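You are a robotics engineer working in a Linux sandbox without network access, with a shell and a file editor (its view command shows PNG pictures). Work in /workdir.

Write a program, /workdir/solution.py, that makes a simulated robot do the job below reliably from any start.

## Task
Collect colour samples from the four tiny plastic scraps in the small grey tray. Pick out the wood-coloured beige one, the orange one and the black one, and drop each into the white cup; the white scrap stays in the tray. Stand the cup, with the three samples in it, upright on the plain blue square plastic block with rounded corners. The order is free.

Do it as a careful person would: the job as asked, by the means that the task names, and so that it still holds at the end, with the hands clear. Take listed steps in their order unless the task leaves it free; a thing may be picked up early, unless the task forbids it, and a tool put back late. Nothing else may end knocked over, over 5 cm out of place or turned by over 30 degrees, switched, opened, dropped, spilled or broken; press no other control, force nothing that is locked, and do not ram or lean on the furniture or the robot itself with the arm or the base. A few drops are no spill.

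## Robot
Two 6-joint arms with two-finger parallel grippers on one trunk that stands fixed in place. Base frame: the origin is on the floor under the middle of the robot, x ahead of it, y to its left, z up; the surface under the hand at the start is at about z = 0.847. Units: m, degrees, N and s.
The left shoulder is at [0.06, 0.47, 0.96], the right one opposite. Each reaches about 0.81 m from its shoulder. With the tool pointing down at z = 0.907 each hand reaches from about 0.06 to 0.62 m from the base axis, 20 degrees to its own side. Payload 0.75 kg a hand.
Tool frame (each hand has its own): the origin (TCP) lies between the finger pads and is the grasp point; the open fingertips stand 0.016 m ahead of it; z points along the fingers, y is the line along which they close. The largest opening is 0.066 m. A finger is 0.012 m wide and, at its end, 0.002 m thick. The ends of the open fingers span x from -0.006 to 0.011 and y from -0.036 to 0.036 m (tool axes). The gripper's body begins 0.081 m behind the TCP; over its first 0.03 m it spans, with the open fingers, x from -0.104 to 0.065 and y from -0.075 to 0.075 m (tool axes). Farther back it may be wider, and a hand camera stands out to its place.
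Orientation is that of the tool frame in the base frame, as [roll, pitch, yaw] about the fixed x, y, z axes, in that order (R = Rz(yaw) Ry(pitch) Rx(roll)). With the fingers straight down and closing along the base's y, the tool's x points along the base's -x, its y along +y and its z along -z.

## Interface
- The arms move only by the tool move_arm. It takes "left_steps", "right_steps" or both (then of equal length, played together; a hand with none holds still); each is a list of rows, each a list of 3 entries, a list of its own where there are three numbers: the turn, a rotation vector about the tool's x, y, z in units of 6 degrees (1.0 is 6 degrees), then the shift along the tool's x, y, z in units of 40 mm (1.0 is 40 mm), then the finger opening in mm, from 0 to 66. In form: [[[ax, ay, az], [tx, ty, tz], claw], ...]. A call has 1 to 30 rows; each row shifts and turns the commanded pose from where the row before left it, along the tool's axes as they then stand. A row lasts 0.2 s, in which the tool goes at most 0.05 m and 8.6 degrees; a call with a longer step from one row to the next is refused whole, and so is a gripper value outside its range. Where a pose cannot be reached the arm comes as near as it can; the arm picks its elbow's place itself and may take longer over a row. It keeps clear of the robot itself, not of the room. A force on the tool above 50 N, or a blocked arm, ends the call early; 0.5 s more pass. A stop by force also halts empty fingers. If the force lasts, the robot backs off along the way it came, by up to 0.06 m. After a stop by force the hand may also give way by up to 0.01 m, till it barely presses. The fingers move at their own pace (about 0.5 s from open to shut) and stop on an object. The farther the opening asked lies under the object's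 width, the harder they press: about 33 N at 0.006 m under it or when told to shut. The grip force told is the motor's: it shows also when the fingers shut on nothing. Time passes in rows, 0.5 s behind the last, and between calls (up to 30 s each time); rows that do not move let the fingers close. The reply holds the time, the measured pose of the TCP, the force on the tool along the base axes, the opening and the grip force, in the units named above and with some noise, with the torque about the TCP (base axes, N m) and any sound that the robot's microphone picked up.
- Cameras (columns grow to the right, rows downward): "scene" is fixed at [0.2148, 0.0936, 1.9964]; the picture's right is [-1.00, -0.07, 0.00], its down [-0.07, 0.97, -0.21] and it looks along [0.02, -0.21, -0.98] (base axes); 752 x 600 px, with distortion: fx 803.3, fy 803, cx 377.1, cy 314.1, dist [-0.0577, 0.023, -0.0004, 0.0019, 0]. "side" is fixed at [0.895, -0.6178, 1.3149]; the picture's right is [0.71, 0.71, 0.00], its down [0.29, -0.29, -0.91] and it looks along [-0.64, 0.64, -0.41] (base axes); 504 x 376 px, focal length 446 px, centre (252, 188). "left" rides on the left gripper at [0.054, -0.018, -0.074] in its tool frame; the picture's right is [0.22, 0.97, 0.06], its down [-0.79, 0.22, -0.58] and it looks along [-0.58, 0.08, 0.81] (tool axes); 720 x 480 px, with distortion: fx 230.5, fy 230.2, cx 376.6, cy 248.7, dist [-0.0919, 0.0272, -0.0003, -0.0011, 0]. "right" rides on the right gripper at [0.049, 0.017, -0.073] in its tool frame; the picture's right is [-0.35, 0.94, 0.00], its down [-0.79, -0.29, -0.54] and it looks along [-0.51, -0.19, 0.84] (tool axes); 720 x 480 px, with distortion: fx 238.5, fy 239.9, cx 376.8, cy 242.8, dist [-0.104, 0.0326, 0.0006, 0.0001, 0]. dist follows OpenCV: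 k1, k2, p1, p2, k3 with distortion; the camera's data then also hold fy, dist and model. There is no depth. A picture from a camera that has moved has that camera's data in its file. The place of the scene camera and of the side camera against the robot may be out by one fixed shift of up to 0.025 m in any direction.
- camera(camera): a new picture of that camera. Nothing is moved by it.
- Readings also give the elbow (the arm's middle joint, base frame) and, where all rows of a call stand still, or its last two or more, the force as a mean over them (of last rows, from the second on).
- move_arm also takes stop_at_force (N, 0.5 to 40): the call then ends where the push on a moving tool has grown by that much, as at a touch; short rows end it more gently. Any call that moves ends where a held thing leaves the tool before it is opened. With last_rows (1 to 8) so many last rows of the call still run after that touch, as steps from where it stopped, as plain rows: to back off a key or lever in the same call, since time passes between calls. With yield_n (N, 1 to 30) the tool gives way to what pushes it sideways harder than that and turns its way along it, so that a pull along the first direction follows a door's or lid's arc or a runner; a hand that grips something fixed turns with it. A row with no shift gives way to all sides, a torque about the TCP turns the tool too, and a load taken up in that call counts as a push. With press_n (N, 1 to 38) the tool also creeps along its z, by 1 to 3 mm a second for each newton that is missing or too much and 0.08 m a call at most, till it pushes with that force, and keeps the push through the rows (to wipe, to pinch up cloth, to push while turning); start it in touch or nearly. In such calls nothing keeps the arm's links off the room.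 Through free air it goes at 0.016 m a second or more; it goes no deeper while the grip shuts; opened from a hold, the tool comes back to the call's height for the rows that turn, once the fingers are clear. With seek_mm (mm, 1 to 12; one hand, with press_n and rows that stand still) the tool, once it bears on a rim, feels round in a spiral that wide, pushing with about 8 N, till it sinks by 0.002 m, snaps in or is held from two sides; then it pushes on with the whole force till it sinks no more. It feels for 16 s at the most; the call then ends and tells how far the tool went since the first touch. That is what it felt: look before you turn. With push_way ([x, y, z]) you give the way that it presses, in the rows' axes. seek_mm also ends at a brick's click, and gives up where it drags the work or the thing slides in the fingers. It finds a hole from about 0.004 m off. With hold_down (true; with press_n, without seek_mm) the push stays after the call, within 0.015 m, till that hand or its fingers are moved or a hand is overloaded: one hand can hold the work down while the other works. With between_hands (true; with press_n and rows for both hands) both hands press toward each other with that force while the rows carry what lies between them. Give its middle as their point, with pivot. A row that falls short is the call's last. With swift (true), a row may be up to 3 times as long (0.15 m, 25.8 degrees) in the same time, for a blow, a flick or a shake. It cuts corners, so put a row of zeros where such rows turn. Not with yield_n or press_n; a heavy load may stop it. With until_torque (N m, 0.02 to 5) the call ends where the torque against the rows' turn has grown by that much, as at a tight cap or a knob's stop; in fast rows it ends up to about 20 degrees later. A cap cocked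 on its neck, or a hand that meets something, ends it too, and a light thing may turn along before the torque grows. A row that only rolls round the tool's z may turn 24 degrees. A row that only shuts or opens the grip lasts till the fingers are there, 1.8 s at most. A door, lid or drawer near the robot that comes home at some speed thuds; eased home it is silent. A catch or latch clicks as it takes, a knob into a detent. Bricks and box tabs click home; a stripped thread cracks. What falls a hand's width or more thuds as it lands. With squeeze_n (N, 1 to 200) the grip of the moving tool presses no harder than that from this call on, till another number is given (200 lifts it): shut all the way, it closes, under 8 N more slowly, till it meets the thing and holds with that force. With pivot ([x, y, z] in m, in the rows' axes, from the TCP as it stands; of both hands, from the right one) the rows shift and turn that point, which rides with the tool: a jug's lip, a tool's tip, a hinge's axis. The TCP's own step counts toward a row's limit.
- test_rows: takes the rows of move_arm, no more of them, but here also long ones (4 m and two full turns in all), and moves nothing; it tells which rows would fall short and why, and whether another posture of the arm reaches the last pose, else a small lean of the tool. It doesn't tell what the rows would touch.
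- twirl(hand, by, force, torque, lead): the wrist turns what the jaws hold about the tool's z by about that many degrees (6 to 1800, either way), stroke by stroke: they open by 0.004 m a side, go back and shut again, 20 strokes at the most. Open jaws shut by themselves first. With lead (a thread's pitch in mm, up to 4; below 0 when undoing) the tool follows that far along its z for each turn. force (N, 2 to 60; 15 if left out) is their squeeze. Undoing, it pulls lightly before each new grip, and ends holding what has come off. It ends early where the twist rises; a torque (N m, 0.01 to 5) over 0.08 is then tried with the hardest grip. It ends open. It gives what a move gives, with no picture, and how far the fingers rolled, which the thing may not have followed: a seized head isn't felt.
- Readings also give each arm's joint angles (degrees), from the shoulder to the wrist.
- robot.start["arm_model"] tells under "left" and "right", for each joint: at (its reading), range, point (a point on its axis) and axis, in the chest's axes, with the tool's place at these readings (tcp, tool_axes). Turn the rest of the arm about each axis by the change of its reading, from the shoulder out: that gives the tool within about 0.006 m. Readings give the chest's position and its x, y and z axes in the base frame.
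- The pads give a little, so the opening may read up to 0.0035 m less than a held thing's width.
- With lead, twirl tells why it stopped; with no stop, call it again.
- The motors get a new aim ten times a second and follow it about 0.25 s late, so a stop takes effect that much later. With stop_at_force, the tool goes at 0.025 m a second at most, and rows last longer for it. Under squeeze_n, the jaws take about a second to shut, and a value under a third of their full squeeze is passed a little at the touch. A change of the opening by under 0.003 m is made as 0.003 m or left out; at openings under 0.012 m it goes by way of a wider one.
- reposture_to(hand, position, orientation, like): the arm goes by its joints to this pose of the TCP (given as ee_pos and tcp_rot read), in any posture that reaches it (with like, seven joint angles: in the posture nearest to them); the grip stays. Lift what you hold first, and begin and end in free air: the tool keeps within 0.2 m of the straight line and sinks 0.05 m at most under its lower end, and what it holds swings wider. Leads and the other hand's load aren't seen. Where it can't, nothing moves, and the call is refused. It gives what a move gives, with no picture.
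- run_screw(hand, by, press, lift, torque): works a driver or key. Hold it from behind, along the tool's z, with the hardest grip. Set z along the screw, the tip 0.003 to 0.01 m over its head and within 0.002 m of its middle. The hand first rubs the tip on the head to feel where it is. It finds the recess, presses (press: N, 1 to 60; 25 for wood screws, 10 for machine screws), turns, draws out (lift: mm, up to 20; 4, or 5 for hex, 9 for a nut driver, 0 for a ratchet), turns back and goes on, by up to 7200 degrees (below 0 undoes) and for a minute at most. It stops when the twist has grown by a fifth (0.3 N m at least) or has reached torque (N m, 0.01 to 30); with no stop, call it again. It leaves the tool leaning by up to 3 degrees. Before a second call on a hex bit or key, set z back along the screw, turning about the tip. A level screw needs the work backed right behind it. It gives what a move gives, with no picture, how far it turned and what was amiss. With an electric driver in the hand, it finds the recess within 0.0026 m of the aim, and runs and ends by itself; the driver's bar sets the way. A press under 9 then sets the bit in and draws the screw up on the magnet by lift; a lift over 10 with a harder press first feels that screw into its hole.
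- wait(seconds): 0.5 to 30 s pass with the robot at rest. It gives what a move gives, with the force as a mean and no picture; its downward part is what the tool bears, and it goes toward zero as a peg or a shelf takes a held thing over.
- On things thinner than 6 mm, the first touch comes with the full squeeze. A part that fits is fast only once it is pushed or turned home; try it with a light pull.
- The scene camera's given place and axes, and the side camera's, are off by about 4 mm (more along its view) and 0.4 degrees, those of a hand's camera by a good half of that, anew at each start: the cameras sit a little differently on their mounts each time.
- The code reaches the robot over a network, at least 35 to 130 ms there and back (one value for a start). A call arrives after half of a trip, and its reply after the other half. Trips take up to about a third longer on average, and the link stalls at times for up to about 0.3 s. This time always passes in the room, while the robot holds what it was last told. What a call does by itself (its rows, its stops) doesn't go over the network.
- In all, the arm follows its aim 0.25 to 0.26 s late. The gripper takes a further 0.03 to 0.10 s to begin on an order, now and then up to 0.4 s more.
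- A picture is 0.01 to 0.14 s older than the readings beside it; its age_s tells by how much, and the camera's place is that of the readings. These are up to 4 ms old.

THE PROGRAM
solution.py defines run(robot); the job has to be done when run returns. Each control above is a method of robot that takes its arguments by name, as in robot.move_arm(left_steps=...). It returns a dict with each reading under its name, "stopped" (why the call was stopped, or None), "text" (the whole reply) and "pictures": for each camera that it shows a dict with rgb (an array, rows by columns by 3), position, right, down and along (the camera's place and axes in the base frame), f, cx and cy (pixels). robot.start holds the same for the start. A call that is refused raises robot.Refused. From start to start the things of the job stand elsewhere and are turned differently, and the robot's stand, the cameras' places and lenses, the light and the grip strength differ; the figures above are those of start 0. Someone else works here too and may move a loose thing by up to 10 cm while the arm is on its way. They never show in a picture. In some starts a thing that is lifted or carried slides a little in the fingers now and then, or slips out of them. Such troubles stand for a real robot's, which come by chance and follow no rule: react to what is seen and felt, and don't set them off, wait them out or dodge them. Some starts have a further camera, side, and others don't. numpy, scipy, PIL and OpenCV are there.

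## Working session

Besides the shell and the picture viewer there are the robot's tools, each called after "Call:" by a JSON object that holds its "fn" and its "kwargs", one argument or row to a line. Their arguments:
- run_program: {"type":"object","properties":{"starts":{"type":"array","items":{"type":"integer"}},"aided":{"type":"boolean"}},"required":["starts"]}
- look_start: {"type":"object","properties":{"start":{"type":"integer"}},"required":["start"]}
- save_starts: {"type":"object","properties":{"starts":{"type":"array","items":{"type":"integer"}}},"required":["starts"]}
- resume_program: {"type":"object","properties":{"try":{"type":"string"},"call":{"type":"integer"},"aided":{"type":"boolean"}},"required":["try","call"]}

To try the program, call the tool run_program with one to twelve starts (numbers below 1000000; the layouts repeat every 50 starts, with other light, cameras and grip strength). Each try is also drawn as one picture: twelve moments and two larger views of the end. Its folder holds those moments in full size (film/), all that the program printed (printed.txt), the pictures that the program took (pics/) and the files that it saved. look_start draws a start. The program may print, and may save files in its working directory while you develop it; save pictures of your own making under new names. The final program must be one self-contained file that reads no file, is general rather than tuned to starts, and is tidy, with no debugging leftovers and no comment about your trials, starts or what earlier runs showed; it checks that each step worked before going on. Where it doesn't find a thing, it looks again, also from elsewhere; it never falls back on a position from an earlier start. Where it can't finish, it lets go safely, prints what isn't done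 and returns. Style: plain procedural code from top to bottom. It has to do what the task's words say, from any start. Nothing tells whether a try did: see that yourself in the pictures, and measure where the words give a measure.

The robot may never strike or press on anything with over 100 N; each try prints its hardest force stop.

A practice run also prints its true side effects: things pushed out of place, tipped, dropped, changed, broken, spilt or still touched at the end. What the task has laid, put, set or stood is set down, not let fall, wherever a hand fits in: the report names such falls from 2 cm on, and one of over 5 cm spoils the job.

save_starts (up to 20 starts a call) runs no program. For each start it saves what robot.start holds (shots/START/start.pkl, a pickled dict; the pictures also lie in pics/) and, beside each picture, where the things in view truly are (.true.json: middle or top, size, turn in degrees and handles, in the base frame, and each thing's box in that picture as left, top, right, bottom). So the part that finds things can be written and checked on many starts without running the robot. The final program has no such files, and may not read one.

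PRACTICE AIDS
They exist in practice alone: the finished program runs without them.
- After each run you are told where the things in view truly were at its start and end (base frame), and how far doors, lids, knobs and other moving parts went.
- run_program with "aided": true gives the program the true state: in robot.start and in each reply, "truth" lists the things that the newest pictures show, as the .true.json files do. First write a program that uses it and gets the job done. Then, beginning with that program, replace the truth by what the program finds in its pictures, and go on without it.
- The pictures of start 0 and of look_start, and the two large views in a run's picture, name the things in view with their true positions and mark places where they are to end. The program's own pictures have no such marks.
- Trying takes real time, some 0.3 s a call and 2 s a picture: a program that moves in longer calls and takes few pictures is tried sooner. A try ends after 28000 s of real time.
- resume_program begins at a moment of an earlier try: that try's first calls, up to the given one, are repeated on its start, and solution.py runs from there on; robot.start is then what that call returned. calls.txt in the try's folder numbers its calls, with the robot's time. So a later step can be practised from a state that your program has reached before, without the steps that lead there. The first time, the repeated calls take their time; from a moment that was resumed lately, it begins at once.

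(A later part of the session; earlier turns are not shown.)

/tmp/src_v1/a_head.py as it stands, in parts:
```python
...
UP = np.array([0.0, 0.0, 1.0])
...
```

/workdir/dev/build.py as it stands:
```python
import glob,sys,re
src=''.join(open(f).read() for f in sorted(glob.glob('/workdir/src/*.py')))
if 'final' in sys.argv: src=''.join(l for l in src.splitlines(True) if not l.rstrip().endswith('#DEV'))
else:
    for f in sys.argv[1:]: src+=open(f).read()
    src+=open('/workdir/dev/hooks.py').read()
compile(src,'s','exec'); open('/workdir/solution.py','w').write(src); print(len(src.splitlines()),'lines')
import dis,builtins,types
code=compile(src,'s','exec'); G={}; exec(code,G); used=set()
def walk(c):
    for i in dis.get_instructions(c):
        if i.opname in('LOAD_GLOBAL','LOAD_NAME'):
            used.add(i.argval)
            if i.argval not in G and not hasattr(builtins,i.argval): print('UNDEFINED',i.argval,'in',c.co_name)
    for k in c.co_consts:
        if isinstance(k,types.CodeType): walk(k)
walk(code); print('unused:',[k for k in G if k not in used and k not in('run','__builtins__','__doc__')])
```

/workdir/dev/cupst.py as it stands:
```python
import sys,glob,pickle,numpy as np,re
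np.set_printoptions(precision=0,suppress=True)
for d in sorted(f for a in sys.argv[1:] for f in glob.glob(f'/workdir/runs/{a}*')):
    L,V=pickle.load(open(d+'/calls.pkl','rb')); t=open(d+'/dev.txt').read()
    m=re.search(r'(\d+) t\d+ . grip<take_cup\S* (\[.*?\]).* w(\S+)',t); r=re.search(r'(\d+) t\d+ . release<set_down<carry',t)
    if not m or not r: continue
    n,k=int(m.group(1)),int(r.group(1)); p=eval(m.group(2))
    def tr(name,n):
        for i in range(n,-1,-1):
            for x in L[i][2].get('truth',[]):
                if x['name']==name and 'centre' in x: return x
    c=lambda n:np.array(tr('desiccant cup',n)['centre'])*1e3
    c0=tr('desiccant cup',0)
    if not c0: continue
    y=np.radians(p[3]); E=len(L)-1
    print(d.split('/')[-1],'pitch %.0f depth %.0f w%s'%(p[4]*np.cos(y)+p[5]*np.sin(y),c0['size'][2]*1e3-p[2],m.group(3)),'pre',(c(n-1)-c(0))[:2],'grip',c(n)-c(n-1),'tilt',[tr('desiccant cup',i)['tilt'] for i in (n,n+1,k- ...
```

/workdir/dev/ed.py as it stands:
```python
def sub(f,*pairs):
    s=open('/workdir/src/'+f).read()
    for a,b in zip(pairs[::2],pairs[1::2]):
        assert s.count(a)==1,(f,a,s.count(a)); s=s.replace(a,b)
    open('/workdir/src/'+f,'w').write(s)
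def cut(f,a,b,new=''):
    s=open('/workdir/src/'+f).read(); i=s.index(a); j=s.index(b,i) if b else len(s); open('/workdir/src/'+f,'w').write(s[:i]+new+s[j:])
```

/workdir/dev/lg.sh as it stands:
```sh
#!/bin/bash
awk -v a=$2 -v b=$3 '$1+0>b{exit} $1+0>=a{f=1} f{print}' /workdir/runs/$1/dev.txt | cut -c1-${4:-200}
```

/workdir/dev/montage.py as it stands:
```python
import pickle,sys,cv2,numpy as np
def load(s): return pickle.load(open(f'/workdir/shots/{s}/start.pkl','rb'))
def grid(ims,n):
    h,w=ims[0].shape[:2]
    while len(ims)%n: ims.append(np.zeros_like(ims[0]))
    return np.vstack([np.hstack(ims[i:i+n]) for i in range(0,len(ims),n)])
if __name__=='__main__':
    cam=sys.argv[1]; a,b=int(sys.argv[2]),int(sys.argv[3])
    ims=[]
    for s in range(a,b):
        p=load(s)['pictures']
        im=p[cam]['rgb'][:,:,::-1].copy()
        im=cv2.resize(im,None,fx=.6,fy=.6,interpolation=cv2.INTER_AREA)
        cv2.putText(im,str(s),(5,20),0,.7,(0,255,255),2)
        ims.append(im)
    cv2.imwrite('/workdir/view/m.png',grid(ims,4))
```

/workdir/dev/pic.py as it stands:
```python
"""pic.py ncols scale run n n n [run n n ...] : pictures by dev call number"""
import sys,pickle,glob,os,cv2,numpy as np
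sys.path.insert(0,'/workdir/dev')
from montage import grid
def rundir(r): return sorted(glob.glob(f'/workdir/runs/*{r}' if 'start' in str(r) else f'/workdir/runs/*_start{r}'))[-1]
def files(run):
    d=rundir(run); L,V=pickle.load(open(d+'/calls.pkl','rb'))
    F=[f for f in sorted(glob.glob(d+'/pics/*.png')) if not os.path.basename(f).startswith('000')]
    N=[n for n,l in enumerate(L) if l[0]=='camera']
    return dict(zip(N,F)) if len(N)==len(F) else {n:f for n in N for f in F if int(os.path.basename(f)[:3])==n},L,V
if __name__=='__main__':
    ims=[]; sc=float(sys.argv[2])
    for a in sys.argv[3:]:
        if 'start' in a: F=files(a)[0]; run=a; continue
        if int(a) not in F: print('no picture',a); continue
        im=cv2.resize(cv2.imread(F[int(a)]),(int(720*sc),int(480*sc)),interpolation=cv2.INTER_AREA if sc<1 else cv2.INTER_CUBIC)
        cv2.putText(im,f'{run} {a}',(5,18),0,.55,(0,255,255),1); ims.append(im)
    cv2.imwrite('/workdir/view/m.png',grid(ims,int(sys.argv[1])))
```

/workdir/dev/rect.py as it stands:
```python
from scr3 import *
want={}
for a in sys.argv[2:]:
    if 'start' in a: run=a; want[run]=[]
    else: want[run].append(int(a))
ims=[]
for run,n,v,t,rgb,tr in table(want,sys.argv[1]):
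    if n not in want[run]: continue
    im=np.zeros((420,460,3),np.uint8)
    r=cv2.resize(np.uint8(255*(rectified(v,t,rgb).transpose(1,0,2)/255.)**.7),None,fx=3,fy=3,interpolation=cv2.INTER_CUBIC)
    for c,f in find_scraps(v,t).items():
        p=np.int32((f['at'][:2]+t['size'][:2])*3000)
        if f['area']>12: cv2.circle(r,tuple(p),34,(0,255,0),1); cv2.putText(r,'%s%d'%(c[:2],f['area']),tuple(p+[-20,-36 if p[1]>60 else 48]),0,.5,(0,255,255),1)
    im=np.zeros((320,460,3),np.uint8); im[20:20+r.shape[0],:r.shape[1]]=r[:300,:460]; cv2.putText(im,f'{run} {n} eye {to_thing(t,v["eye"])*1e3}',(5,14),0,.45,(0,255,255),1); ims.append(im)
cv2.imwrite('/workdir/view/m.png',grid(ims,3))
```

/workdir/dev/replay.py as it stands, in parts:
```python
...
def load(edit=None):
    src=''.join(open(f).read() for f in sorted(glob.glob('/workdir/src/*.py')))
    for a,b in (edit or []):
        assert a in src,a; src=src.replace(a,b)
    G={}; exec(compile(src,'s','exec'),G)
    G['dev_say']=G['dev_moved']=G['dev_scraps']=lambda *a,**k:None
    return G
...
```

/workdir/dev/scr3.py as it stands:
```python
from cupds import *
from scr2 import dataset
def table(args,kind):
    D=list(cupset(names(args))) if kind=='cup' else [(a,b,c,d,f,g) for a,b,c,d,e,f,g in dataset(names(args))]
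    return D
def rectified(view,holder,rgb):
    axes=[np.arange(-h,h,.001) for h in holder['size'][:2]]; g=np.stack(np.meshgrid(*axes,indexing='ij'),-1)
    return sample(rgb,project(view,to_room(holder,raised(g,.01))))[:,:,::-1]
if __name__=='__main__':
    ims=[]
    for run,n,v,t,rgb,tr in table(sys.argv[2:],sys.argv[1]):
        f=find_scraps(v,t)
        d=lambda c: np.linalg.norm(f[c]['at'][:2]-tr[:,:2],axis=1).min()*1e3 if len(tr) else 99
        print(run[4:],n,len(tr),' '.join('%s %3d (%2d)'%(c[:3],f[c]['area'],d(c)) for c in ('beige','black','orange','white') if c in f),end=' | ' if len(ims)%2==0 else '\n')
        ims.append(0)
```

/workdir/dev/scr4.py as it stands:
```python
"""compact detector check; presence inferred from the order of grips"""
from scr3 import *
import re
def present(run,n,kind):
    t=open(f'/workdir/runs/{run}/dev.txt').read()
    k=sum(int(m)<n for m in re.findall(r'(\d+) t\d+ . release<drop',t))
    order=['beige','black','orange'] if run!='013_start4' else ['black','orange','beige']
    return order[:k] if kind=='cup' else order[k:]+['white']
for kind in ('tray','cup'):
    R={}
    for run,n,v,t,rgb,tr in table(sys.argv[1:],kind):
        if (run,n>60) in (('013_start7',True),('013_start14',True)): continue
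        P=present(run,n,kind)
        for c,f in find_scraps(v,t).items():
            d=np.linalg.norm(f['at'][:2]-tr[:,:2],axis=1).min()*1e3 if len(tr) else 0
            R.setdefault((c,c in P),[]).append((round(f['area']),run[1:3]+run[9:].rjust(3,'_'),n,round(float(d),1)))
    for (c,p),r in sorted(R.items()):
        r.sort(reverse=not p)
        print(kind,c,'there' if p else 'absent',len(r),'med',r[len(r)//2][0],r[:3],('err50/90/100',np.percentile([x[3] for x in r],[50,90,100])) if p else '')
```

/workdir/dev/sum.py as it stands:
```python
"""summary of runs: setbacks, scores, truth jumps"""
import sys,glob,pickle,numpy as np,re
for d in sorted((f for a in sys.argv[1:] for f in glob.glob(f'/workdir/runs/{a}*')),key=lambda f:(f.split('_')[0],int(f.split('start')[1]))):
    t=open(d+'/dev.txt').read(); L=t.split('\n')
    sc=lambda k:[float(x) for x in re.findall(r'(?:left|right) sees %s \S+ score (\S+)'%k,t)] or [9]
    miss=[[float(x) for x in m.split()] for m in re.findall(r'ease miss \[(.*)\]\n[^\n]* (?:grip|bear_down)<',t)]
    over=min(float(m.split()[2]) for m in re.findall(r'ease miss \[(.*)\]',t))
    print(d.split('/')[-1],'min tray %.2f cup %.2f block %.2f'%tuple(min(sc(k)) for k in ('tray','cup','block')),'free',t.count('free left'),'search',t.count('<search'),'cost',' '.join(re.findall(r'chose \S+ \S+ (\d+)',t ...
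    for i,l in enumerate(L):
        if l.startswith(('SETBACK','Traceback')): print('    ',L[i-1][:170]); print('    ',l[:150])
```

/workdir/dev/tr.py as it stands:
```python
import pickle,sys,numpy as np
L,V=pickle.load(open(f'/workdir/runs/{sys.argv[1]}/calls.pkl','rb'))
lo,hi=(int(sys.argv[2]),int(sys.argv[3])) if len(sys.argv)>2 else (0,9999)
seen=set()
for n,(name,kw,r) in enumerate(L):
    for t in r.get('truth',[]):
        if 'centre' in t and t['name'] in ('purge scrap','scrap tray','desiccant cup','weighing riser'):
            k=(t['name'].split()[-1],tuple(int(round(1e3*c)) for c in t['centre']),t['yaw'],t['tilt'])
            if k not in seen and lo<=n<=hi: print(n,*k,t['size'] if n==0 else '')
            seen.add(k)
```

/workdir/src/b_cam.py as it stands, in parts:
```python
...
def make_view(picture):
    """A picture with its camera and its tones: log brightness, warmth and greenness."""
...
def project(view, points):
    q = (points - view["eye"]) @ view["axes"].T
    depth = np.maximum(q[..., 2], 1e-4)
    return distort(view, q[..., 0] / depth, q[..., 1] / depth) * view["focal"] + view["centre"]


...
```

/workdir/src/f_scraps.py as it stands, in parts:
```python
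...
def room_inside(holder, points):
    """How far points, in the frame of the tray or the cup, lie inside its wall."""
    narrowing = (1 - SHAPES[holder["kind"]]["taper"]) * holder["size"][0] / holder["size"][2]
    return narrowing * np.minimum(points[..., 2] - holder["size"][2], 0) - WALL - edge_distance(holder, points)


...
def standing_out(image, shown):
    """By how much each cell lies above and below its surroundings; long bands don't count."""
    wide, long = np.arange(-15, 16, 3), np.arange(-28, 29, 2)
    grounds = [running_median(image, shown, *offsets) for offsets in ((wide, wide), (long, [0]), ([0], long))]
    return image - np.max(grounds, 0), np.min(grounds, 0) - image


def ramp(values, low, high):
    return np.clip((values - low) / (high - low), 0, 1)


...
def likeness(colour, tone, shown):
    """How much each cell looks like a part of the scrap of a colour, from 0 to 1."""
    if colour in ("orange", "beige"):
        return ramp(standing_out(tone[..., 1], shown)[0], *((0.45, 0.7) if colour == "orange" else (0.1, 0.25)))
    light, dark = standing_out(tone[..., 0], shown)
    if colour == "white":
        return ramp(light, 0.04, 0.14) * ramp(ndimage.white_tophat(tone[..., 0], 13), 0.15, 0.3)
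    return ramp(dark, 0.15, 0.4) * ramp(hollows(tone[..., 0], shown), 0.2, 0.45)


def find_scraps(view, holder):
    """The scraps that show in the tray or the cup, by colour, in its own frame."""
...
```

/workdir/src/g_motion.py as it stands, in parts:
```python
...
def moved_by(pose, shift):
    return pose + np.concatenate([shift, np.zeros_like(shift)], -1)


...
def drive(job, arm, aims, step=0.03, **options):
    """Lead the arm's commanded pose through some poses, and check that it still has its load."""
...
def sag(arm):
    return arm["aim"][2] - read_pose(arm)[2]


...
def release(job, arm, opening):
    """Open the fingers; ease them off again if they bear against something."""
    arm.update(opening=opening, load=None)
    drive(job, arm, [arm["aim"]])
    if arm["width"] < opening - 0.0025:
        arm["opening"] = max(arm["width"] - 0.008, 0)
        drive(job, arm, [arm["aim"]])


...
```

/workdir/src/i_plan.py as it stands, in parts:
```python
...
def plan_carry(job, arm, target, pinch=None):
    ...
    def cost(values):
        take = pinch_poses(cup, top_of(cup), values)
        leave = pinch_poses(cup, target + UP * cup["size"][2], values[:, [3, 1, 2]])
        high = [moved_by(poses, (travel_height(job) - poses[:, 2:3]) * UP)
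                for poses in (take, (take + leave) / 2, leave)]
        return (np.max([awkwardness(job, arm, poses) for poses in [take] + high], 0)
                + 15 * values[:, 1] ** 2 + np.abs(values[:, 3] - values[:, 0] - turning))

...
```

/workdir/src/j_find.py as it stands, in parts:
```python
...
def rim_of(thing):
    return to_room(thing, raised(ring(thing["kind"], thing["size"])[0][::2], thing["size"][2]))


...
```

View /workdir/view/m.png

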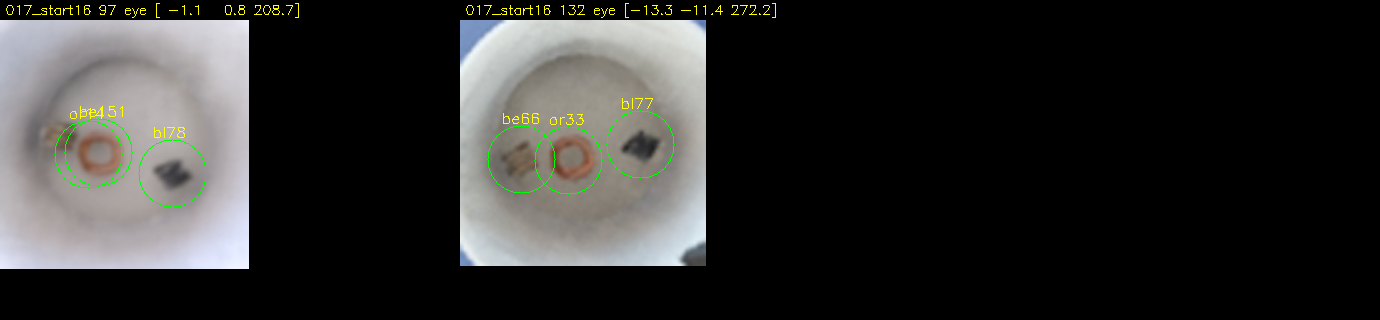

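```bash
cd /workdir/dev && cat > col.py <<'E'
from replay import *
G=load(); globals().update({k:v for k,v in G.items() if k!='__name__'})
def dataset(pat):
    for d in sorted(glob.glob(f'/workdir/runs/{pat}')):
        run=d.split('/')[-1]
        if run in('015_start13',): continue
        F,L,V=files(run); t=open(d+'/dev.txt').read(); ev=[]; c=None
        for l in t.split('\n'):
            if 'chose' in l: c=l.split()[1]
            if 'release<drop' in l: ev.append((int(l.split()[0]),c))
        for v in V:
            p=L[v['n']][2]['pictures'][v['view']['name']]; w=make_view(dict(p,rgb=cv2.imread(F[v['n']])[...,::-1])); w.update(v['view']); w['free']=np.float32(np.unpackbits(v['free']).reshape(480,720))
            inc={c for n,c in ev if n<v['n']}
            yield run,v['n'],w,v['thing'],inc if v['thing']['kind']=='cup' else {'orange','beige','black','white'}-inc
if __name__=='__main__':
    lk=G['likeness']; got={}
    def like(colour,tone,shown):
        if colour=='orange': got['f']=[np.sort((standing_out(tone[...,1]-k*tone[...,2],shown)[0]*shown).ravel())[-40:].mean() for k in (0,1,2,3)]
        return lk(colour,tone,shown)
    G['likeness']=like; R={}
    for run,n,w,th,has in dataset('01[567]*'):
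        G['find_scraps'](w,th)
        if has&{'orange','beige'}: R.setdefault((th['kind'],'orange' in has),[]).append(got['f'])
    np.set_printoptions(precision=2)
    for k in sorted(R): print(k,len(R[k]),*np.percentile(R[k],[0,5,50,95,100],axis=0).T)
E
python3 col.py
```

```text
('cup', False) 12 [0.21 0.23 0.3  0.39 0.39] [0.23 0.23 0.29 0.35 0.35] [0.21 0.23 0.27 0.31 0.32] [0.2  0.21 0.25 0.29 0.31]
('cup', True) 70 [0.54 0.64 0.87 1.16 1.27] [0.61 0.75 0.96 1.24 1.28] [0.67 0.83 1.06 1.3  1.34] [0.73 0.92 1.14 1.42 1.43]
('tray', False) 18 [0.28 0.28 0.37 0.48 0.48] [0.23 0.24 0.34 0.43 0.45] [0.19 0.2  0.32 0.38 0.41] [0.15 0.16 0.28 0.34 0.36]
('tray', True) 40 [0.88 0.92 1.1  1.48 1.65] [0.9  0.91 1.1  1.4  1.43] [0.86 0.89 1.08 1.25 1.37] [0.83 0.87 1.1  1.32 1.36]
```

```bash
cd /workdir/dev && python3 - <<'E'
from ed import *
sub('f_scraps.py','''    if colour in ("orange", "beige"):
        return ramp(standing_out(tone[..., 1], shown)[0], *((0.45, 0.7) if colour == "orange" else (0.1, 0.25)))
''','''    if colour == "orange":
        return ramp(standing_out(tone[..., 1] - 2.5 * tone[..., 2], shown)[0], 0.4, 0.65)
    if colour == "beige":
        return ramp(standing_out(tone[..., 1], shown)[0], 0.1, 0.25)
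''')
E
cat > col2.py <<'E'
from col import *
R={}
for run,n,w,th,has in dataset(sys.argv[1]):
    for c,f in find_scraps(w,th).items(): R.setdefault((th['kind'],c,c in has),[]).append((round(f['area']),run[1:3]+'s'+run[9:]+':%d'%n))
for k in sorted(R): v=sorted(R[k],reverse=not k[2]); print(k,len(v),v[:4])
E
python3 col2.py '01[567]*'; python3 scr4.py '01[23]*' | tail -12; cd ..; python3 dev/build.py
```

```text
('cup', 'beige', False) 23 [(1, '17s5:67'), (0, '17s6:33'), (0, '17s5:36'), (0, '17s23:65')]
('cup', 'beige', True) 65 [(33, '17s5:130'), (37, '17s24:98'), (38, '17s24:65'), (43, '17s0:130')]
('cup', 'black', False) 25 [(75, '17s21:64'), (50, '17s1:36'), (48, '15s29:30'), (43, '15s32:56')]
('cup', 'black', True) 63 [(54, '15s17:78'), (56, '17s6:93'), (59, '17s19:129'), (61, '17s19:104')]
('cup', 'orange', False) 18 [(0, '17s3:68'), (0, '17s3:36'), (0, '17s24:65'), (0, '17s24:35')]
('cup', 'orange', True) 70 [(69, '17s16:97'), (100, '17s23:130'), (105, '15s17:102'), (109, '17s16:132')]
('cup', 'white', False) 88 [(6, '15s7:86'), (5, '16s13:126'), (4, '17s6:125'), (4, '17s3:68')]
('tray', 'beige', False) 45 [(3, '17s0:74'), (2, '17s21:66'), (2, '17s19:106'), (2, '17s0:105')]
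('tray', 'beige', True) 46 [(64, '17s23:37'), (68, '17s21:7'), (68, '17s23:67'), (70, '17s21:36')]
('tray', 'black', False) 42 [(24, '16s13:38'), (19, '16s13:70'), (11, '17s19:106'), (6, '16s13:92')]
('tray', 'black', True) 49 [(23, '15s28:62'), (24, '15s28:60'), (42, '15s28:64'), (47, '15s32:58')]
('tray', 'orange', False) 51 [(6, '17s6:35'), (3, '16s13:70'), (2, '16s13:92'), (2, '15s7:33')]
('tray', 'orange', True) 40 [(152, '17s19:40'), (157, '15s7:7'), (157, '17s19:7'), (160, '17s16:7')]
('tray', 'white', True) 91 [(80, '17s16:37'), (80, '17s16:7'), (82, '17s16:68'), (89, '17s12:106')]
tray beige there 23 med 135 [(61, '13_13', 7, 3.2), (93, '13_15', 7, 0.9), (94, '13_27', 7, 0.6)] ('err50/90/100', array([1.6, 2.7, 3.2]))
tray black absent 13 med 0 [(12, '13__4', 145, 10.0), (3, '13_22', 55, 13.7), (3, '13_18', 66, 12.5)] 
tray black there 34 med 112 [(51, '13_22', 29, 1.2), (81, '13_20', 30, 1.2), (83, '13_20', 7, 0.9)] ('err50/90/100', array([1.2, 1.8, 3.2]))
tray orange there 47 med 178 [(89, '13_15', 26, 1.5), (104, '13_15', 7, 0.7), (109, '13_15', 45, 1.4)] ('err50/90/100', array([0.8, 1.5, 2.4]))
tray white there 47 med 116 [(62, '13_18', 66, 3.1), (93, '13__4', 112, 2.0), (94, '13_17', 26, 1.0)] ('err50/90/100', array([1. , 2.1, 3.1]))
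cup beige absent 3 med 0 [(0, '13__4', 184, 4.3), (0, '13__4', 164, 6.0), (0, '13__4', 143, 17.0)] 
cup beige there 41 med 92 [(48, '13_27', 64, 1.4), (58, '13_27', 24, 1.4), (63, '13_27', 84, 0.9)] ('err50/90/100', array([1.4, 2.8, 3.3]))
cup black absent 12 med 21 [(38, '13_27', 24, 24.2), (36, '13__9', 24, 30.9), (35, '13_13', 25, 15.0)] 
cup black there 32 med 86 [(43, '13__9', 90, 1.9), (44, '12__2', 85, 0.9), (51, '13_18', 115, 2.9)] ('err50/90/100', array([1.7, 2.9, 4.7]))
cup orange absent 24 med 0 [(7, '13__9', 24, 3.1), (6, '13__9', 43, 2.8), (2, '13_27', 43, 3.6)] 
cup orange there 20 med 129 [(105, '12__2', 68, 1.2), (106, '12__2', 85, 1.3), (115, '13_20', 95, 1.3)] ('err50/90/100', array([1.7, 2.5, 3.8]))
cup white absent 44 med 0 [(17, '13_27', 64, 13.8), (17, '13_10', 86, 9.6), (17, '13_10', 68, 13.5)] 
1352 lines
unused: ['time']
```

Call:
{"fn": "run_program", "kwargs": {
  "starts": [74],
  "aided": true
}}

```text
start 74: the program ran to its end; ended at 159 s after 118 calls; force stops 0; side effects: none; picture: runs/018_start74/film.png
truly, at the start (base frame, m): purge scrap middle [0.379, 0.12, 0.867], turned 89.0 degrees; desiccant cup middle [0.501, 0.05, 0.895], turned -18.0 degrees; purge scrap middle [0.412, 0.162, 0.867], turned 121.0 degrees; purge scrap middle [0.42, 0.109, 0.867], turned 1.0 degrees; weighing riser top [0.435, -0.179, 0.888], turned -22.0 degrees; scrap tray middle [0.4, 0.115, 0.88], turned -100.0 degrees; weighing riser middle [0.435, -0.179, 0.872], turned -18.0 degrees; purge scrap middle [0.402, 0.065, 0.867], turned -100.0 degrees; printed bracket middle [0.543, 0.164, 0.876], turned -55.0 degrees; nail brush middle [0.594, -0.11, 0.873], turned -131.0 degrees; printed gear middle [0.611, 0.264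, 0.864], turned 111.0 degrees; printed clip middle [0.514, -0.342, 0.864], turned 57.0 degrees; sponge middle [0.616, 0.062, 0.872]
truly, at the end (base frame, m): purge scrap middle [0.452, -0.162, 0.899], turned -114.0 degrees; desiccant cup middle [0.453, -0.177, 0.927], turned -45.0 degrees; purge scrap middle [0.436, -0.168, 0.899], turned -10.0 degrees; purge scrap middle [0.453, -0.189, 0.9], turned 6.0 degrees; weighing riser top [0.436, -0.176, 0.888], turned -23.0 degrees; scrap tray middle [0.399, 0.116, 0.88], turned -100.0 degrees; purge scrap middle [0.401, 0.066, 0.867], turned -100.0 degrees; weighing riser middle [0.436, -0.176, 0.872], turned -19.0 degrees
truly, parts that move: dryer heat dial turns from -50 (shut) to 50 (open) degrees: -50 at the start, -50 to -50 on the way, -50 at the end
Setback: the cup is not on the middle of the block
Done.
```

```bash
cd /workdir && python3 dev/sum.py 018; dev/lg.sh 018_start74 92 161 150 | grep -v "^  look\|^  drop\|^  plan r\|ease miss" | sed 's/<[a-z_]*<[a-z_]* / /'; python3 dev/tr.py 018_start74 90 200| grep -v scrap; cd dev; python3 rect.py tray 015_start28 60 62 64 015_start32 58 016_start13 38 70; cp ../view/m.png ../view/m1.png;  python3 rect.py cup 017_start21 64 017_start1 36 017_start5 130 017_start24 98 65 015_start29 30
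```

```text
018_start74 min tray 0.55 cup 0.71 block 0.73 free 0 search 0 cost 0 0 0 grips 15.7 16.0 16.3 5.4 miss 1/-2 0/-1 1/-1 0/0 over -4.3
     112   scraps ora a162 (-17.2 6.7) bei a102 (0.2 13.4) whi a19 (-14.9 -9.7) bla a189 (-0.4 -13.2)
     SETBACK the cup is not on the middle of the block
 92 t122 r ease_to [524, 25, 103, 28, 33, 24] lag [ 1.4 -1.3  7.4] F [-7, -9, 0] w24.6 g0 
 93 t123 r ease_to [524, 26, 95, 28, 33, 24] lag [ 1.9 -0.4  9.6] F [2, 2, 6] w24.6 g0 
 94 t124 r ease_to [523, 26, 90, 28, 33, 24] lag [0.6 1.  9.7] F [2, 4, 6] w24.6 g0 
 95   right sees cup 0/1 score 0.81 m0.85 v0.87 c2 [499.6  52.3 858.2] -0 [38.9 38.9 75.9] err [ 5.1 -7.7 -3.   1.9  3.   0.1]
 96 t125 r ease_to [523, 26, 69, 28, 33, 24] lag [0.1 1.7 9.1] F [2, 3, 5] w24.6 g0 
 97 t126 r ease_to [525, 23, 59, 27, 33, 24] lag [ 1.5 -0.1  8.3] F [4, 3, 6] w24.6 g0 
 98 t127 r ease_to [523, 25, 54, 27, 33, 24] lag [ 1.4 -0.2  8.1] F [-5, -6, 3] w24.6 g0 
 99 t129 r grip [523, 25, 53, 28, 33, 24] lag [ 1.2 -0.3  6.8] F [-3, -5, 4] w5.4 g14 
  carry right [27.6 40.1 -0.3 15.5] 7.9
100 t134 r go_through [453, -208, 123, 16, 36, 16] lag [-1.8  1.1 -3.2] F [9, 8, 2] w3.8 g13 
101   right sees block 0/3 score 0.73 m0.95 v0.28 c0 [ 437.1 -177.7  858.3] -18 [56.1 56.1 29.9] err [ 5.7 -8.5 -2.3  1.9  3.  -0.2]
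102 t135 r ease_to [457, -210, 117, 15, 38, 17] lag [-0.3  0.9  7. ] F [0, 2, 6] w3.5 g12 
103 t136 r ease_to [456, -211, 104, 15, 38, 16] lag [ 0.9 -1.   7.6] F [0, 0, 4] w3.5 g13 
104 t137 r ease_to [455, -210, 98, 15, 37, 16] lag [ 1.6 -1.3  8.4] F [2, 0, 7] w3.5 g12 
105 t138 r ease_to [455, -209, 90, 15, 38, 17] lag [ 2.  -0.3 10.7] F [1, -1, 8] w3.5 g12 
106 t139 r ease_to [456, -208, 89, 16, 38, 17] lag [ 3.1  1.1 16.1] F [-3, -1, 10] w3.8 g12 
107 t140 r ease_to [456, -209, 88, 16, 38, 17] lag [ 4.5  2.  20.6] F [0, -1, 15] w3.8 g12 
108 t141 r release [454, -210, 76, 16, 37, 16] lag [2.2 0.3 8.7] F [1, 0, 6] w19.8 g0 
109 t144 r go_through [480, -182, 153, -17, 1, 13] lag [-1.9 -0.3  7.1] F [-1, 0, 4] w19.8 g0 
110   right sees cup 2/3 score 0.73 m0.80 v0.96 c1 [ 458.3 -183.8  888.2] -0 [38.9 38.9 75.8] err [ 5.9 -7.8 -0.   1.2  3.7 -0.4]
111 t146 r go_through [501, -155, 153, 12, -3, 19] lag [-1.5  0.3  6.8] F [4, 2, 7] w19.8 g0 
112   right sees cup 0/1 score 0.83 m0.83 v1.00 c1 [ 458.4 -183.8  888.3] -0 [38.9 38.9 75.8] err [ 5.8 -8.3  1.2  0.9  2.9 -0.3]
112   scraps ora a162 (-17.2 6.7) bei a102 (0.2 13.4) whi a19 (-14.9 -9.7) bla a189 (-0.4 -13.2)
SETBACK the cup is not on the middle of the block
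114 t150 r go_through [81, -218, 209, 86, 0, 0] lag [ 1.   1.7 -2.7] F [1, 11, 1] w19.8 g0 
115   scene sees block 0/1 score 0.94 m1.00 v0.79 c3 [ 437.7 -176.2  858.1] -18 [56.1 56.1 30. ] err [ -4.4  -6.  -14.8  -0.1   0.1   0.2]
115   scene sees cup 0/1 score 0.77 m0.77 v1.00 c4 [ 454.8 -177.   888.1] -0 [39.  39.  75.9] err [ -3.9  -7.2 -14.6  -0.    0.1   0.2]
115   scene sees tray 0/1 score 0.92 m0.92 v1.00 c1 [400.2 116.9 857.9] 80 [75.2 48.  45.3] err [ -3.9  -7.1 -14.   -0.    0.1   0.2]
116 t154 r go_through [471, -137, 153, 93, 9, -5] lag [-2.8  0.3  7.5] F [-7, -7, 0] w19.8 g0 
117   right sees cup 0/3 score 0.73 m0.73 v1.00 c4 [ 454.9 -177.1  887.8] -0 [39. 39. 76.] err [ 0.4 -3.3 -4.8  0.5  3.1 -0.6]
117   scraps ora a162 (-16.4 6.7) bei a118 (1.3 13.7) whi a12 (-15.0 -9.2) bla a186 (0.4 -13.1)
118 t158 r go_through [81, -217, 210, 85, 1, 0] lag [ 1.3  2.5 -2.6] F [2, 11, 4] w19.8 g0 
99 cup (500, 46, 897) -15.0 4 
100 cup (440, -179, 965) -35.0 9 
102 cup (444, -181, 959) -36.0 12 
103 cup (444, -183, 946) -36.0 11 
104 cup (443, -181, 940) -36.0 10 
105 cup (443, -180, 932) -36.0 11 
105 riser (435, -178, 872) -18.0 0 
106 cup (444, -180, 932) -36.0 11 
106 riser (436, -177, 872) -19.0 0 
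107 cup (444, -180, 932) -36.0 12 
108 cup (445, -184, 934) -45.0 17 
108 riser (436, -176, 872) -19.0 0 
109 cup (453, -177, 927) -45.0 0 
```

View /workdir/view/m1.png

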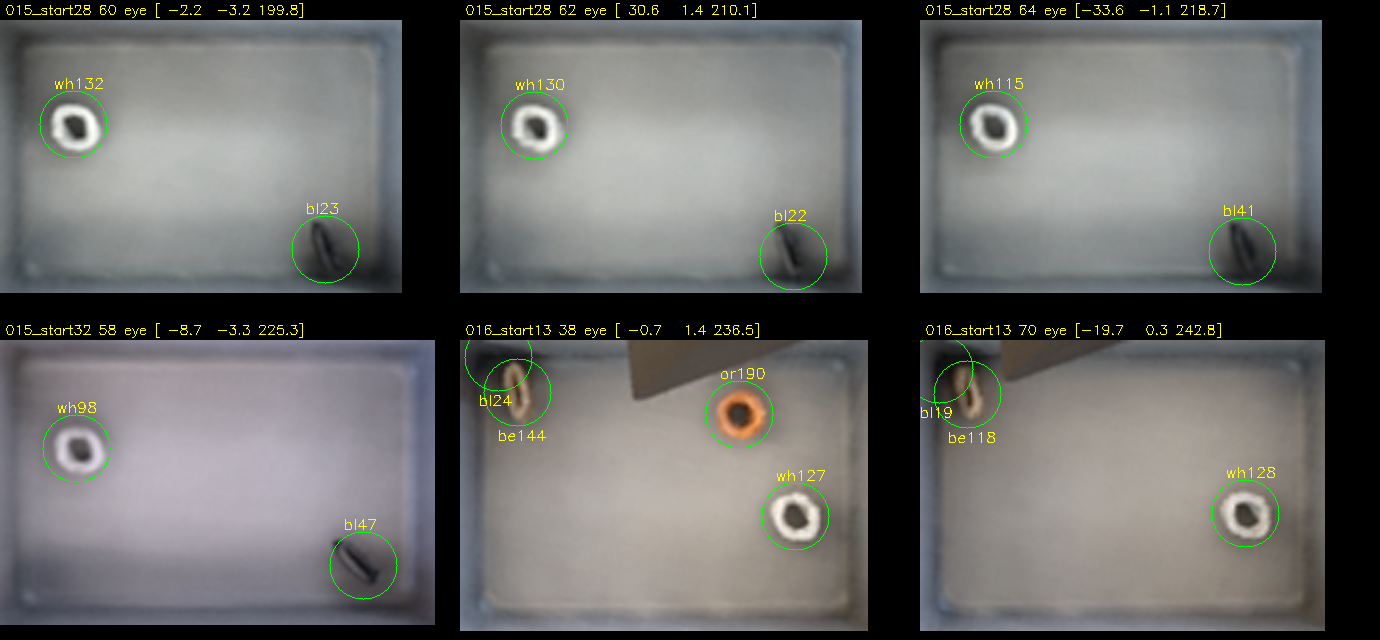

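View /workdir/view/m.png

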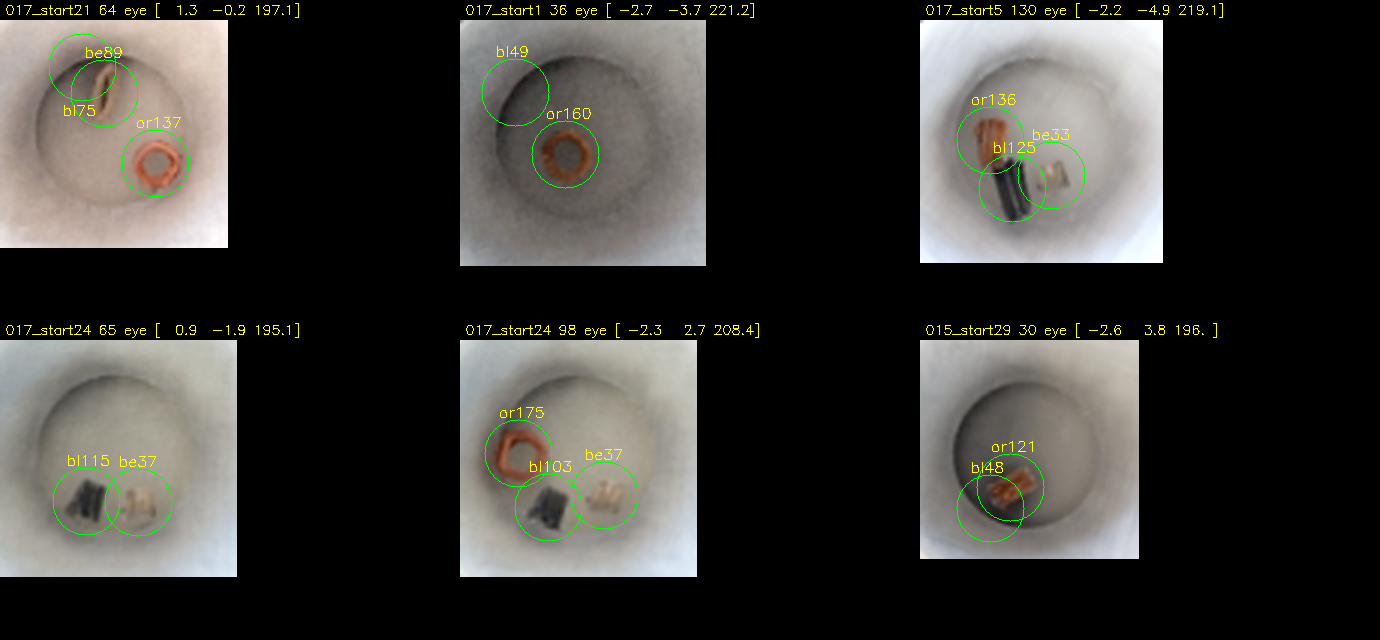

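```bash
cd /workdir/dev && sed -i "s/,'tray',(np.subtract.*$/)/" cupst.py && python3 cupst.py 017 018; grep -h "drop_in" ../runs/013_start9/dev.txt | cut -c1-60 | sed -n 3,7p; cat > mk.py <<'E'
from col import *
import col
out=[]
fs=G['likeness']; got={}
def like(colour,tone,shown):
    if colour=='orange': got.update(tone=tone.copy())
    return fs(colour,tone,shown)
def small(w,th):
    P=project(w,rim_of(th)); lo=np.int32(np.maximum(P.min(0)-25,0)); hi=np.int32(P.max(0)+25)
    return dict(w,tone=w['tone'][lo[1]:hi[1],lo[0]:hi[0]].copy(),free=w['free'][lo[1]:hi[1],lo[0]:hi[0]].copy(),centre=w['centre']-lo)
for pat in sys.argv[1:]:
    for run,n,w,th,has in dataset(pat): out.append((run,n,small(w,th),th,has))
pickle.dump(out,open('ds.pkl','wb')); print(len(out))
E
python3 mk.py '01[5-9]*'
```

```text
017_start0 pitch -0 depth 21 w3.2 pre [0. 0.] grip [0. 0. 1.] tilt [1, 2, 1] release [0. 0. 0.] leave [0. 0.] off [ 2. -2.]
017_start1 pitch 27 depth 23 w4.6 pre [0. 0.] grip [2. 2. 1.] tilt [1, 2, 2] release [0. 0. 0.] leave [-3.  5.] off [0. 4.]
017_start12 pitch -0 depth 20 w3.3 pre [0. 0.] grip [-1.  1.  0.] tilt [0, 1, 2] release [ 0. -1. -1.] leave [0. 0.] off [ 0. -2.]
017_start16 pitch 12 depth 23 w2.3 pre [0. 0.] grip [-1.  2.  0.] tilt [1, 4, 3] release [-3.  1. -1.] leave [-3. -1.] off [-1.  1.]
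017_start19 pitch 17 depth 23 w3.9 pre [0. 0.] grip [3. 1. 0.] tilt [0, 1, 1] release [ 0.  0. -1.] leave [0. 0.] off [ 0. -2.]
017_start21 pitch 5 depth 25 w5.6 pre [0. 0.] grip [0. 0. 0.] tilt [0, 0, 1] release [1. 0. 0.] leave [0. 0.] off [0. 4.]
017_start23 pitch 33 depth 22 w5.1 pre [0. 0.] grip [3. 0. 2.] tilt [1, 0, 4] release [ 0. -1. -1.] leave [0. 0.] off [ 3. -1.]
017_start24 pitch 33 depth 22 w3.8 pre [0. 0.] grip [ 2. -1.  1.] tilt [3, 6, 8] release [-4. -5. -2.] leave [-4.  2.] off [ 1. -5.]
017_start3 pitch 2 depth 20 w2.3 pre [0. 0.] grip [ 1. -1.  0.] tilt [1, 1, 0] release [-1.  0. -1.] leave [0. 0.] off [2. 0.]
017_start5 pitch 3 depth 23 w8.1 pre [0. 0.] grip [0. 0. 0.] tilt [0, 1, 1] release [ 0.  0. -1.] leave [0. 0.] off [-1.  0.]
017_start6 pitch -1 depth 23 w2.8 pre [0. 0.] grip [0. 2. 0.] tilt [1, 2, 2] release [ 0.  0. -1.] leave [0. 0.] off [2. 2.]
018_start74 pitch 40 depth 24 w5.4 pre [0. 0.] grip [-1. -4.  2.] tilt [4, 9, 12] release [ 1. -4.  2.] leave [8. 7.] off [17. -1.]
 22 t34 r release<drop_in_cup<collect [422, 73, 53, 39, 12, 
 38 t59 r ease_to<drop_in_cup<collect [422, 65, 84, 63, 14, 
 40 t61 r ease_to<drop_in_cup<collect [423, 65, 53, 63, 15, 
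 41 t62 r release<drop_in_cup<collect [423, 64, 51, 63, 15, 
 57 t86 r ease_to<drop_in_cup<collect [425, 69, 86, 49, 18, 
188
```

```bash
cd /workdir/dev && python3 - <<'E'
from ed import *
sub('g_motion.py','''    """Open the fingers; ease them off again if they bear against something."""
    arm.update(opening=opening, load=None)
    drive(job, arm, [arm["aim"]])
''','''    """Stop pressing down and open the fingers; ease them off again if they bear against something."""
    arm.update(opening=opening, load=None)
    eased = moved_by(arm["aim"], UP * max(-sag(arm) - 0.007, 0))
    drive(job, arm, [eased, eased])
''')
sub('i_plan.py','+ 15 * values[:, 1] ** 2 + np.abs','+ 28 * values[:, 1] ** 2 + np.abs')
E
sed -i "s/ev.append((int(l.split()\[0\]),c))/ev.append((int(l.split()[0]),c or SAMPLES[len(ev)%3]))/" col.py; python3 mk.py '01[2-9]*'; cat > blk.py <<'E'
from replay import *
D=pickle.load(open('ds.pkl','rb'))
def test(name,edit=[],cols=('black',),k=6):
    G=load(edit); R={}
    for run,n,w,th,has in D:
        for c,f in G['find_scraps'](w,th).items():
            if c in cols: R.setdefault((th['kind'],c,c in has),[]).append((round(f['area']),round(1e3*G['room_inside'](th,f['at'])),run[1:3]+'s'+run[9:]+':%d'%n))
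    print(name)
    for q in sorted(R): v=sorted(R[q],reverse=not q[2]); print(' ',*q,len(v),'room',min(x[1] for x in v) if q[2] else '',' '.join('%d/%d@%s'%x for x in v[:k]))
if __name__=='__main__': test('base',k=10)
E
time python3 blk.py
```

```text
307
base
  cup black False 39 room  80/11@13s4:143 75/4@17s21:64 50/3@17s1:36 48/3@15s29:30 43/4@15s32:56 40/4@15s32:31 40/3@17s21:34 39/5@17s19:38 38/4@13s27:24 36/6@13s9:24
  cup black True 102 room 6 43/8@13s9:90 44/10@12s2:85 51/8@13s18:115 54/10@12s2:68 54/23@15s17:78 56/21@17s6:93 59/14@17s19:129 61/10@13s18:85 61/14@17s19:104 63/17@17s12:38
  tray black False 79 room  48/23@13s7:113 47/23@13s7:87 34/24@13s7:139 24/3@16s13:38 19/3@16s13:70 11/3@17s19:106 11/3@13s7:183 6/2@16s13:92 5/2@17s24:67 5/2@13s7:156
  tray black True 87 room 2 12/2@13s4:145 23/9@15s28:62 24/11@15s28:60 42/11@15s28:64 47/16@15s32:58 51/7@13s22:29 52/11@17s21:66 54/10@15s28:33 57/9@17s11:76 61/11@15s28:7
real	0m10.141s
user	0m10.020s
sys	0m0.324s
```

```bash
cd /workdir/dev && sed -i "s/^D=pickle.load(open('ds.pkl','rb'))/D=[d for d in pickle.load(open('ds.pkl','rb')) if d[0] not in ('013_start4','013_start7')]/" blk.py && cat > blk2.py <<'E'
from blk import *
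W=[('sign = likeness(colour, tone, shown) * unclaimed','sign = likeness(colour, tone, shown) * unclaimed * (ramp(room, 0.002, 0.006) if colour == "black" else 1)')]
H=[('np.min([ndimage.grey_closing(padded, footprint=line) for line in lines], 0)','np.sort([ndimage.grey_closing(padded, footprint=line) for line in lines], 0)[1]')]
H2=[('np.min([ndimage.grey_closing(padded, footprint=line) for line in lines], 0)','np.sort([ndimage.grey_closing(padded, footprint=line) for line in lines], 0)[:2].mean(0)')]
A=[('"area": weight.sum()}','"area": weight.sum() * (ramp(room_inside(holder, centre), 0.003, 0.007) if colour == "black" else 1)}')]
K=[('ramp(dark, 0.15, 0.4)','ramp(dark, 0.1, 0.3)')]
for n,e in (('A',A),('W',W),('AH',A+H),('AH2',A+H2),('AK',A+K),('AH2K',A+H2+K)): test(n,e,k=5)
E
python3 blk2.py
```

```text
A
  cup black False 37 room  25/7@13s18:25 24/6@13s9:24 21/5@17s19:38 20/4@17s21:64 17/6@17s11:39
  cup black True 99 room 6 43/8@13s9:90 44/10@12s2:85 49/6@15s35:108 51/8@13s18:115 54/10@12s2:68
  tray black False 73 room  2/3@16s13:70 1/4@13s18:66 0/45@18s74:86 0/45@13s13:47 0/45@12s2:49
  tray black True 74 room 7 23/9@15s28:62 24/11@15s28:60 42/11@15s28:64 47/16@15s32:58 51/7@13s22:29
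W
  cup black False 37 room  27/6@13s9:24 26/7@13s18:25 26/5@17s21:64 25/5@17s19:38 19/6@17s11:39
  cup black True 99 room 7 39/8@13s9:90 44/9@13s18:115 44/10@12s2:85 45/7@15s35:108 54/9@17s12:136
  tray black False 73 room  5/4@16s13:70 2/5@13s18:66 2/4@16s13:38 1/6@17s24:67 1/6@14s4:64
  tray black True 74 room 8 21/9@15s28:62 24/11@15s28:60 42/11@15s28:64 47/8@13s22:29 47/16@15s32:58
AH
  cup black False 37 room  64/6@12s2:25 52/6@17s19:38 49/8@13s18:25 43/6@13s22:26 42/6@17s11:39
  cup black True 99 room 6 45/8@13s9:90 46/10@12s2:85 52/8@13s18:115 55/10@12s2:68 57/21@17s6:93
  tray black False 73 room  6/13@15s14:33 4/27@14s4:107 4/6@13s9:45 2/25@14s4:86 2/24@17s0:42
  tray black True 74 room 7 58/7@13s22:29 69/21@15s35:7 71/10@17s11:76 72/17@15s32:58 84/36@17s16:37
AH2
  cup black False 37 room  38/7@13s18:25 36/6@17s19:38 30/6@17s11:39 30/6@13s9:24 29/5@12s2:25
  cup black True 99 room 6 45/8@13s9:90 45/10@12s2:85 52/8@13s18:115 55/10@12s2:68 57/21@17s6:93
  tray black False 73 room  2/12@15s14:33 1/26@14s4:107 1/24@17s0:42 1/23@17s23:67 1/4@14s4:64
  tray black True 74 room 7 55/7@13s22:29 58/11@15s28:60 59/17@15s32:58 62/10@17s11:76 66/8@15s28:62
AK
  cup black False 37 room  28/7@13s18:25 27/6@13s9:24 21/6@17s11:39 21/5@17s19:38 21/4@17s21:64
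  cup black True 99 room 6 47/10@12s2:85 51/8@13s9:90 57/8@13s18:115 57/10@12s2:68 59/14@17s19:129
  tray black False 73 room  2/3@16s13:70 1/23@17s23:67 1/7@14s4:35 1/5@17s0:105 1/5@14s4:64
  tray black True 74 room 7 24/9@15s28:62 25/11@15s28:60 43/10@15s28:64 48/16@15s32:58 53/11@17s21:66
AH2K
  cup black False 37 room  44/7@13s18:25 38/6@17s11:39 37/6@17s19:38 35/6@13s9:24 34/6@13s22:26
  cup black True 99 room 6 49/10@12s2:85 55/8@13s9:90 58/8@13s18:115 58/10@12s2:68 62/21@17s6:93
  tray black False 73 room  2/23@17s23:67 2/12@15s14:33 1/26@14s4:107 1/24@17s0:42 1/4@17s0:105
  tray black True 74 room 7 59/16@15s32:58 60/7@13s22:29 63/10@17s11:76 72/10@15s28:60 73/11@17s21:66
```

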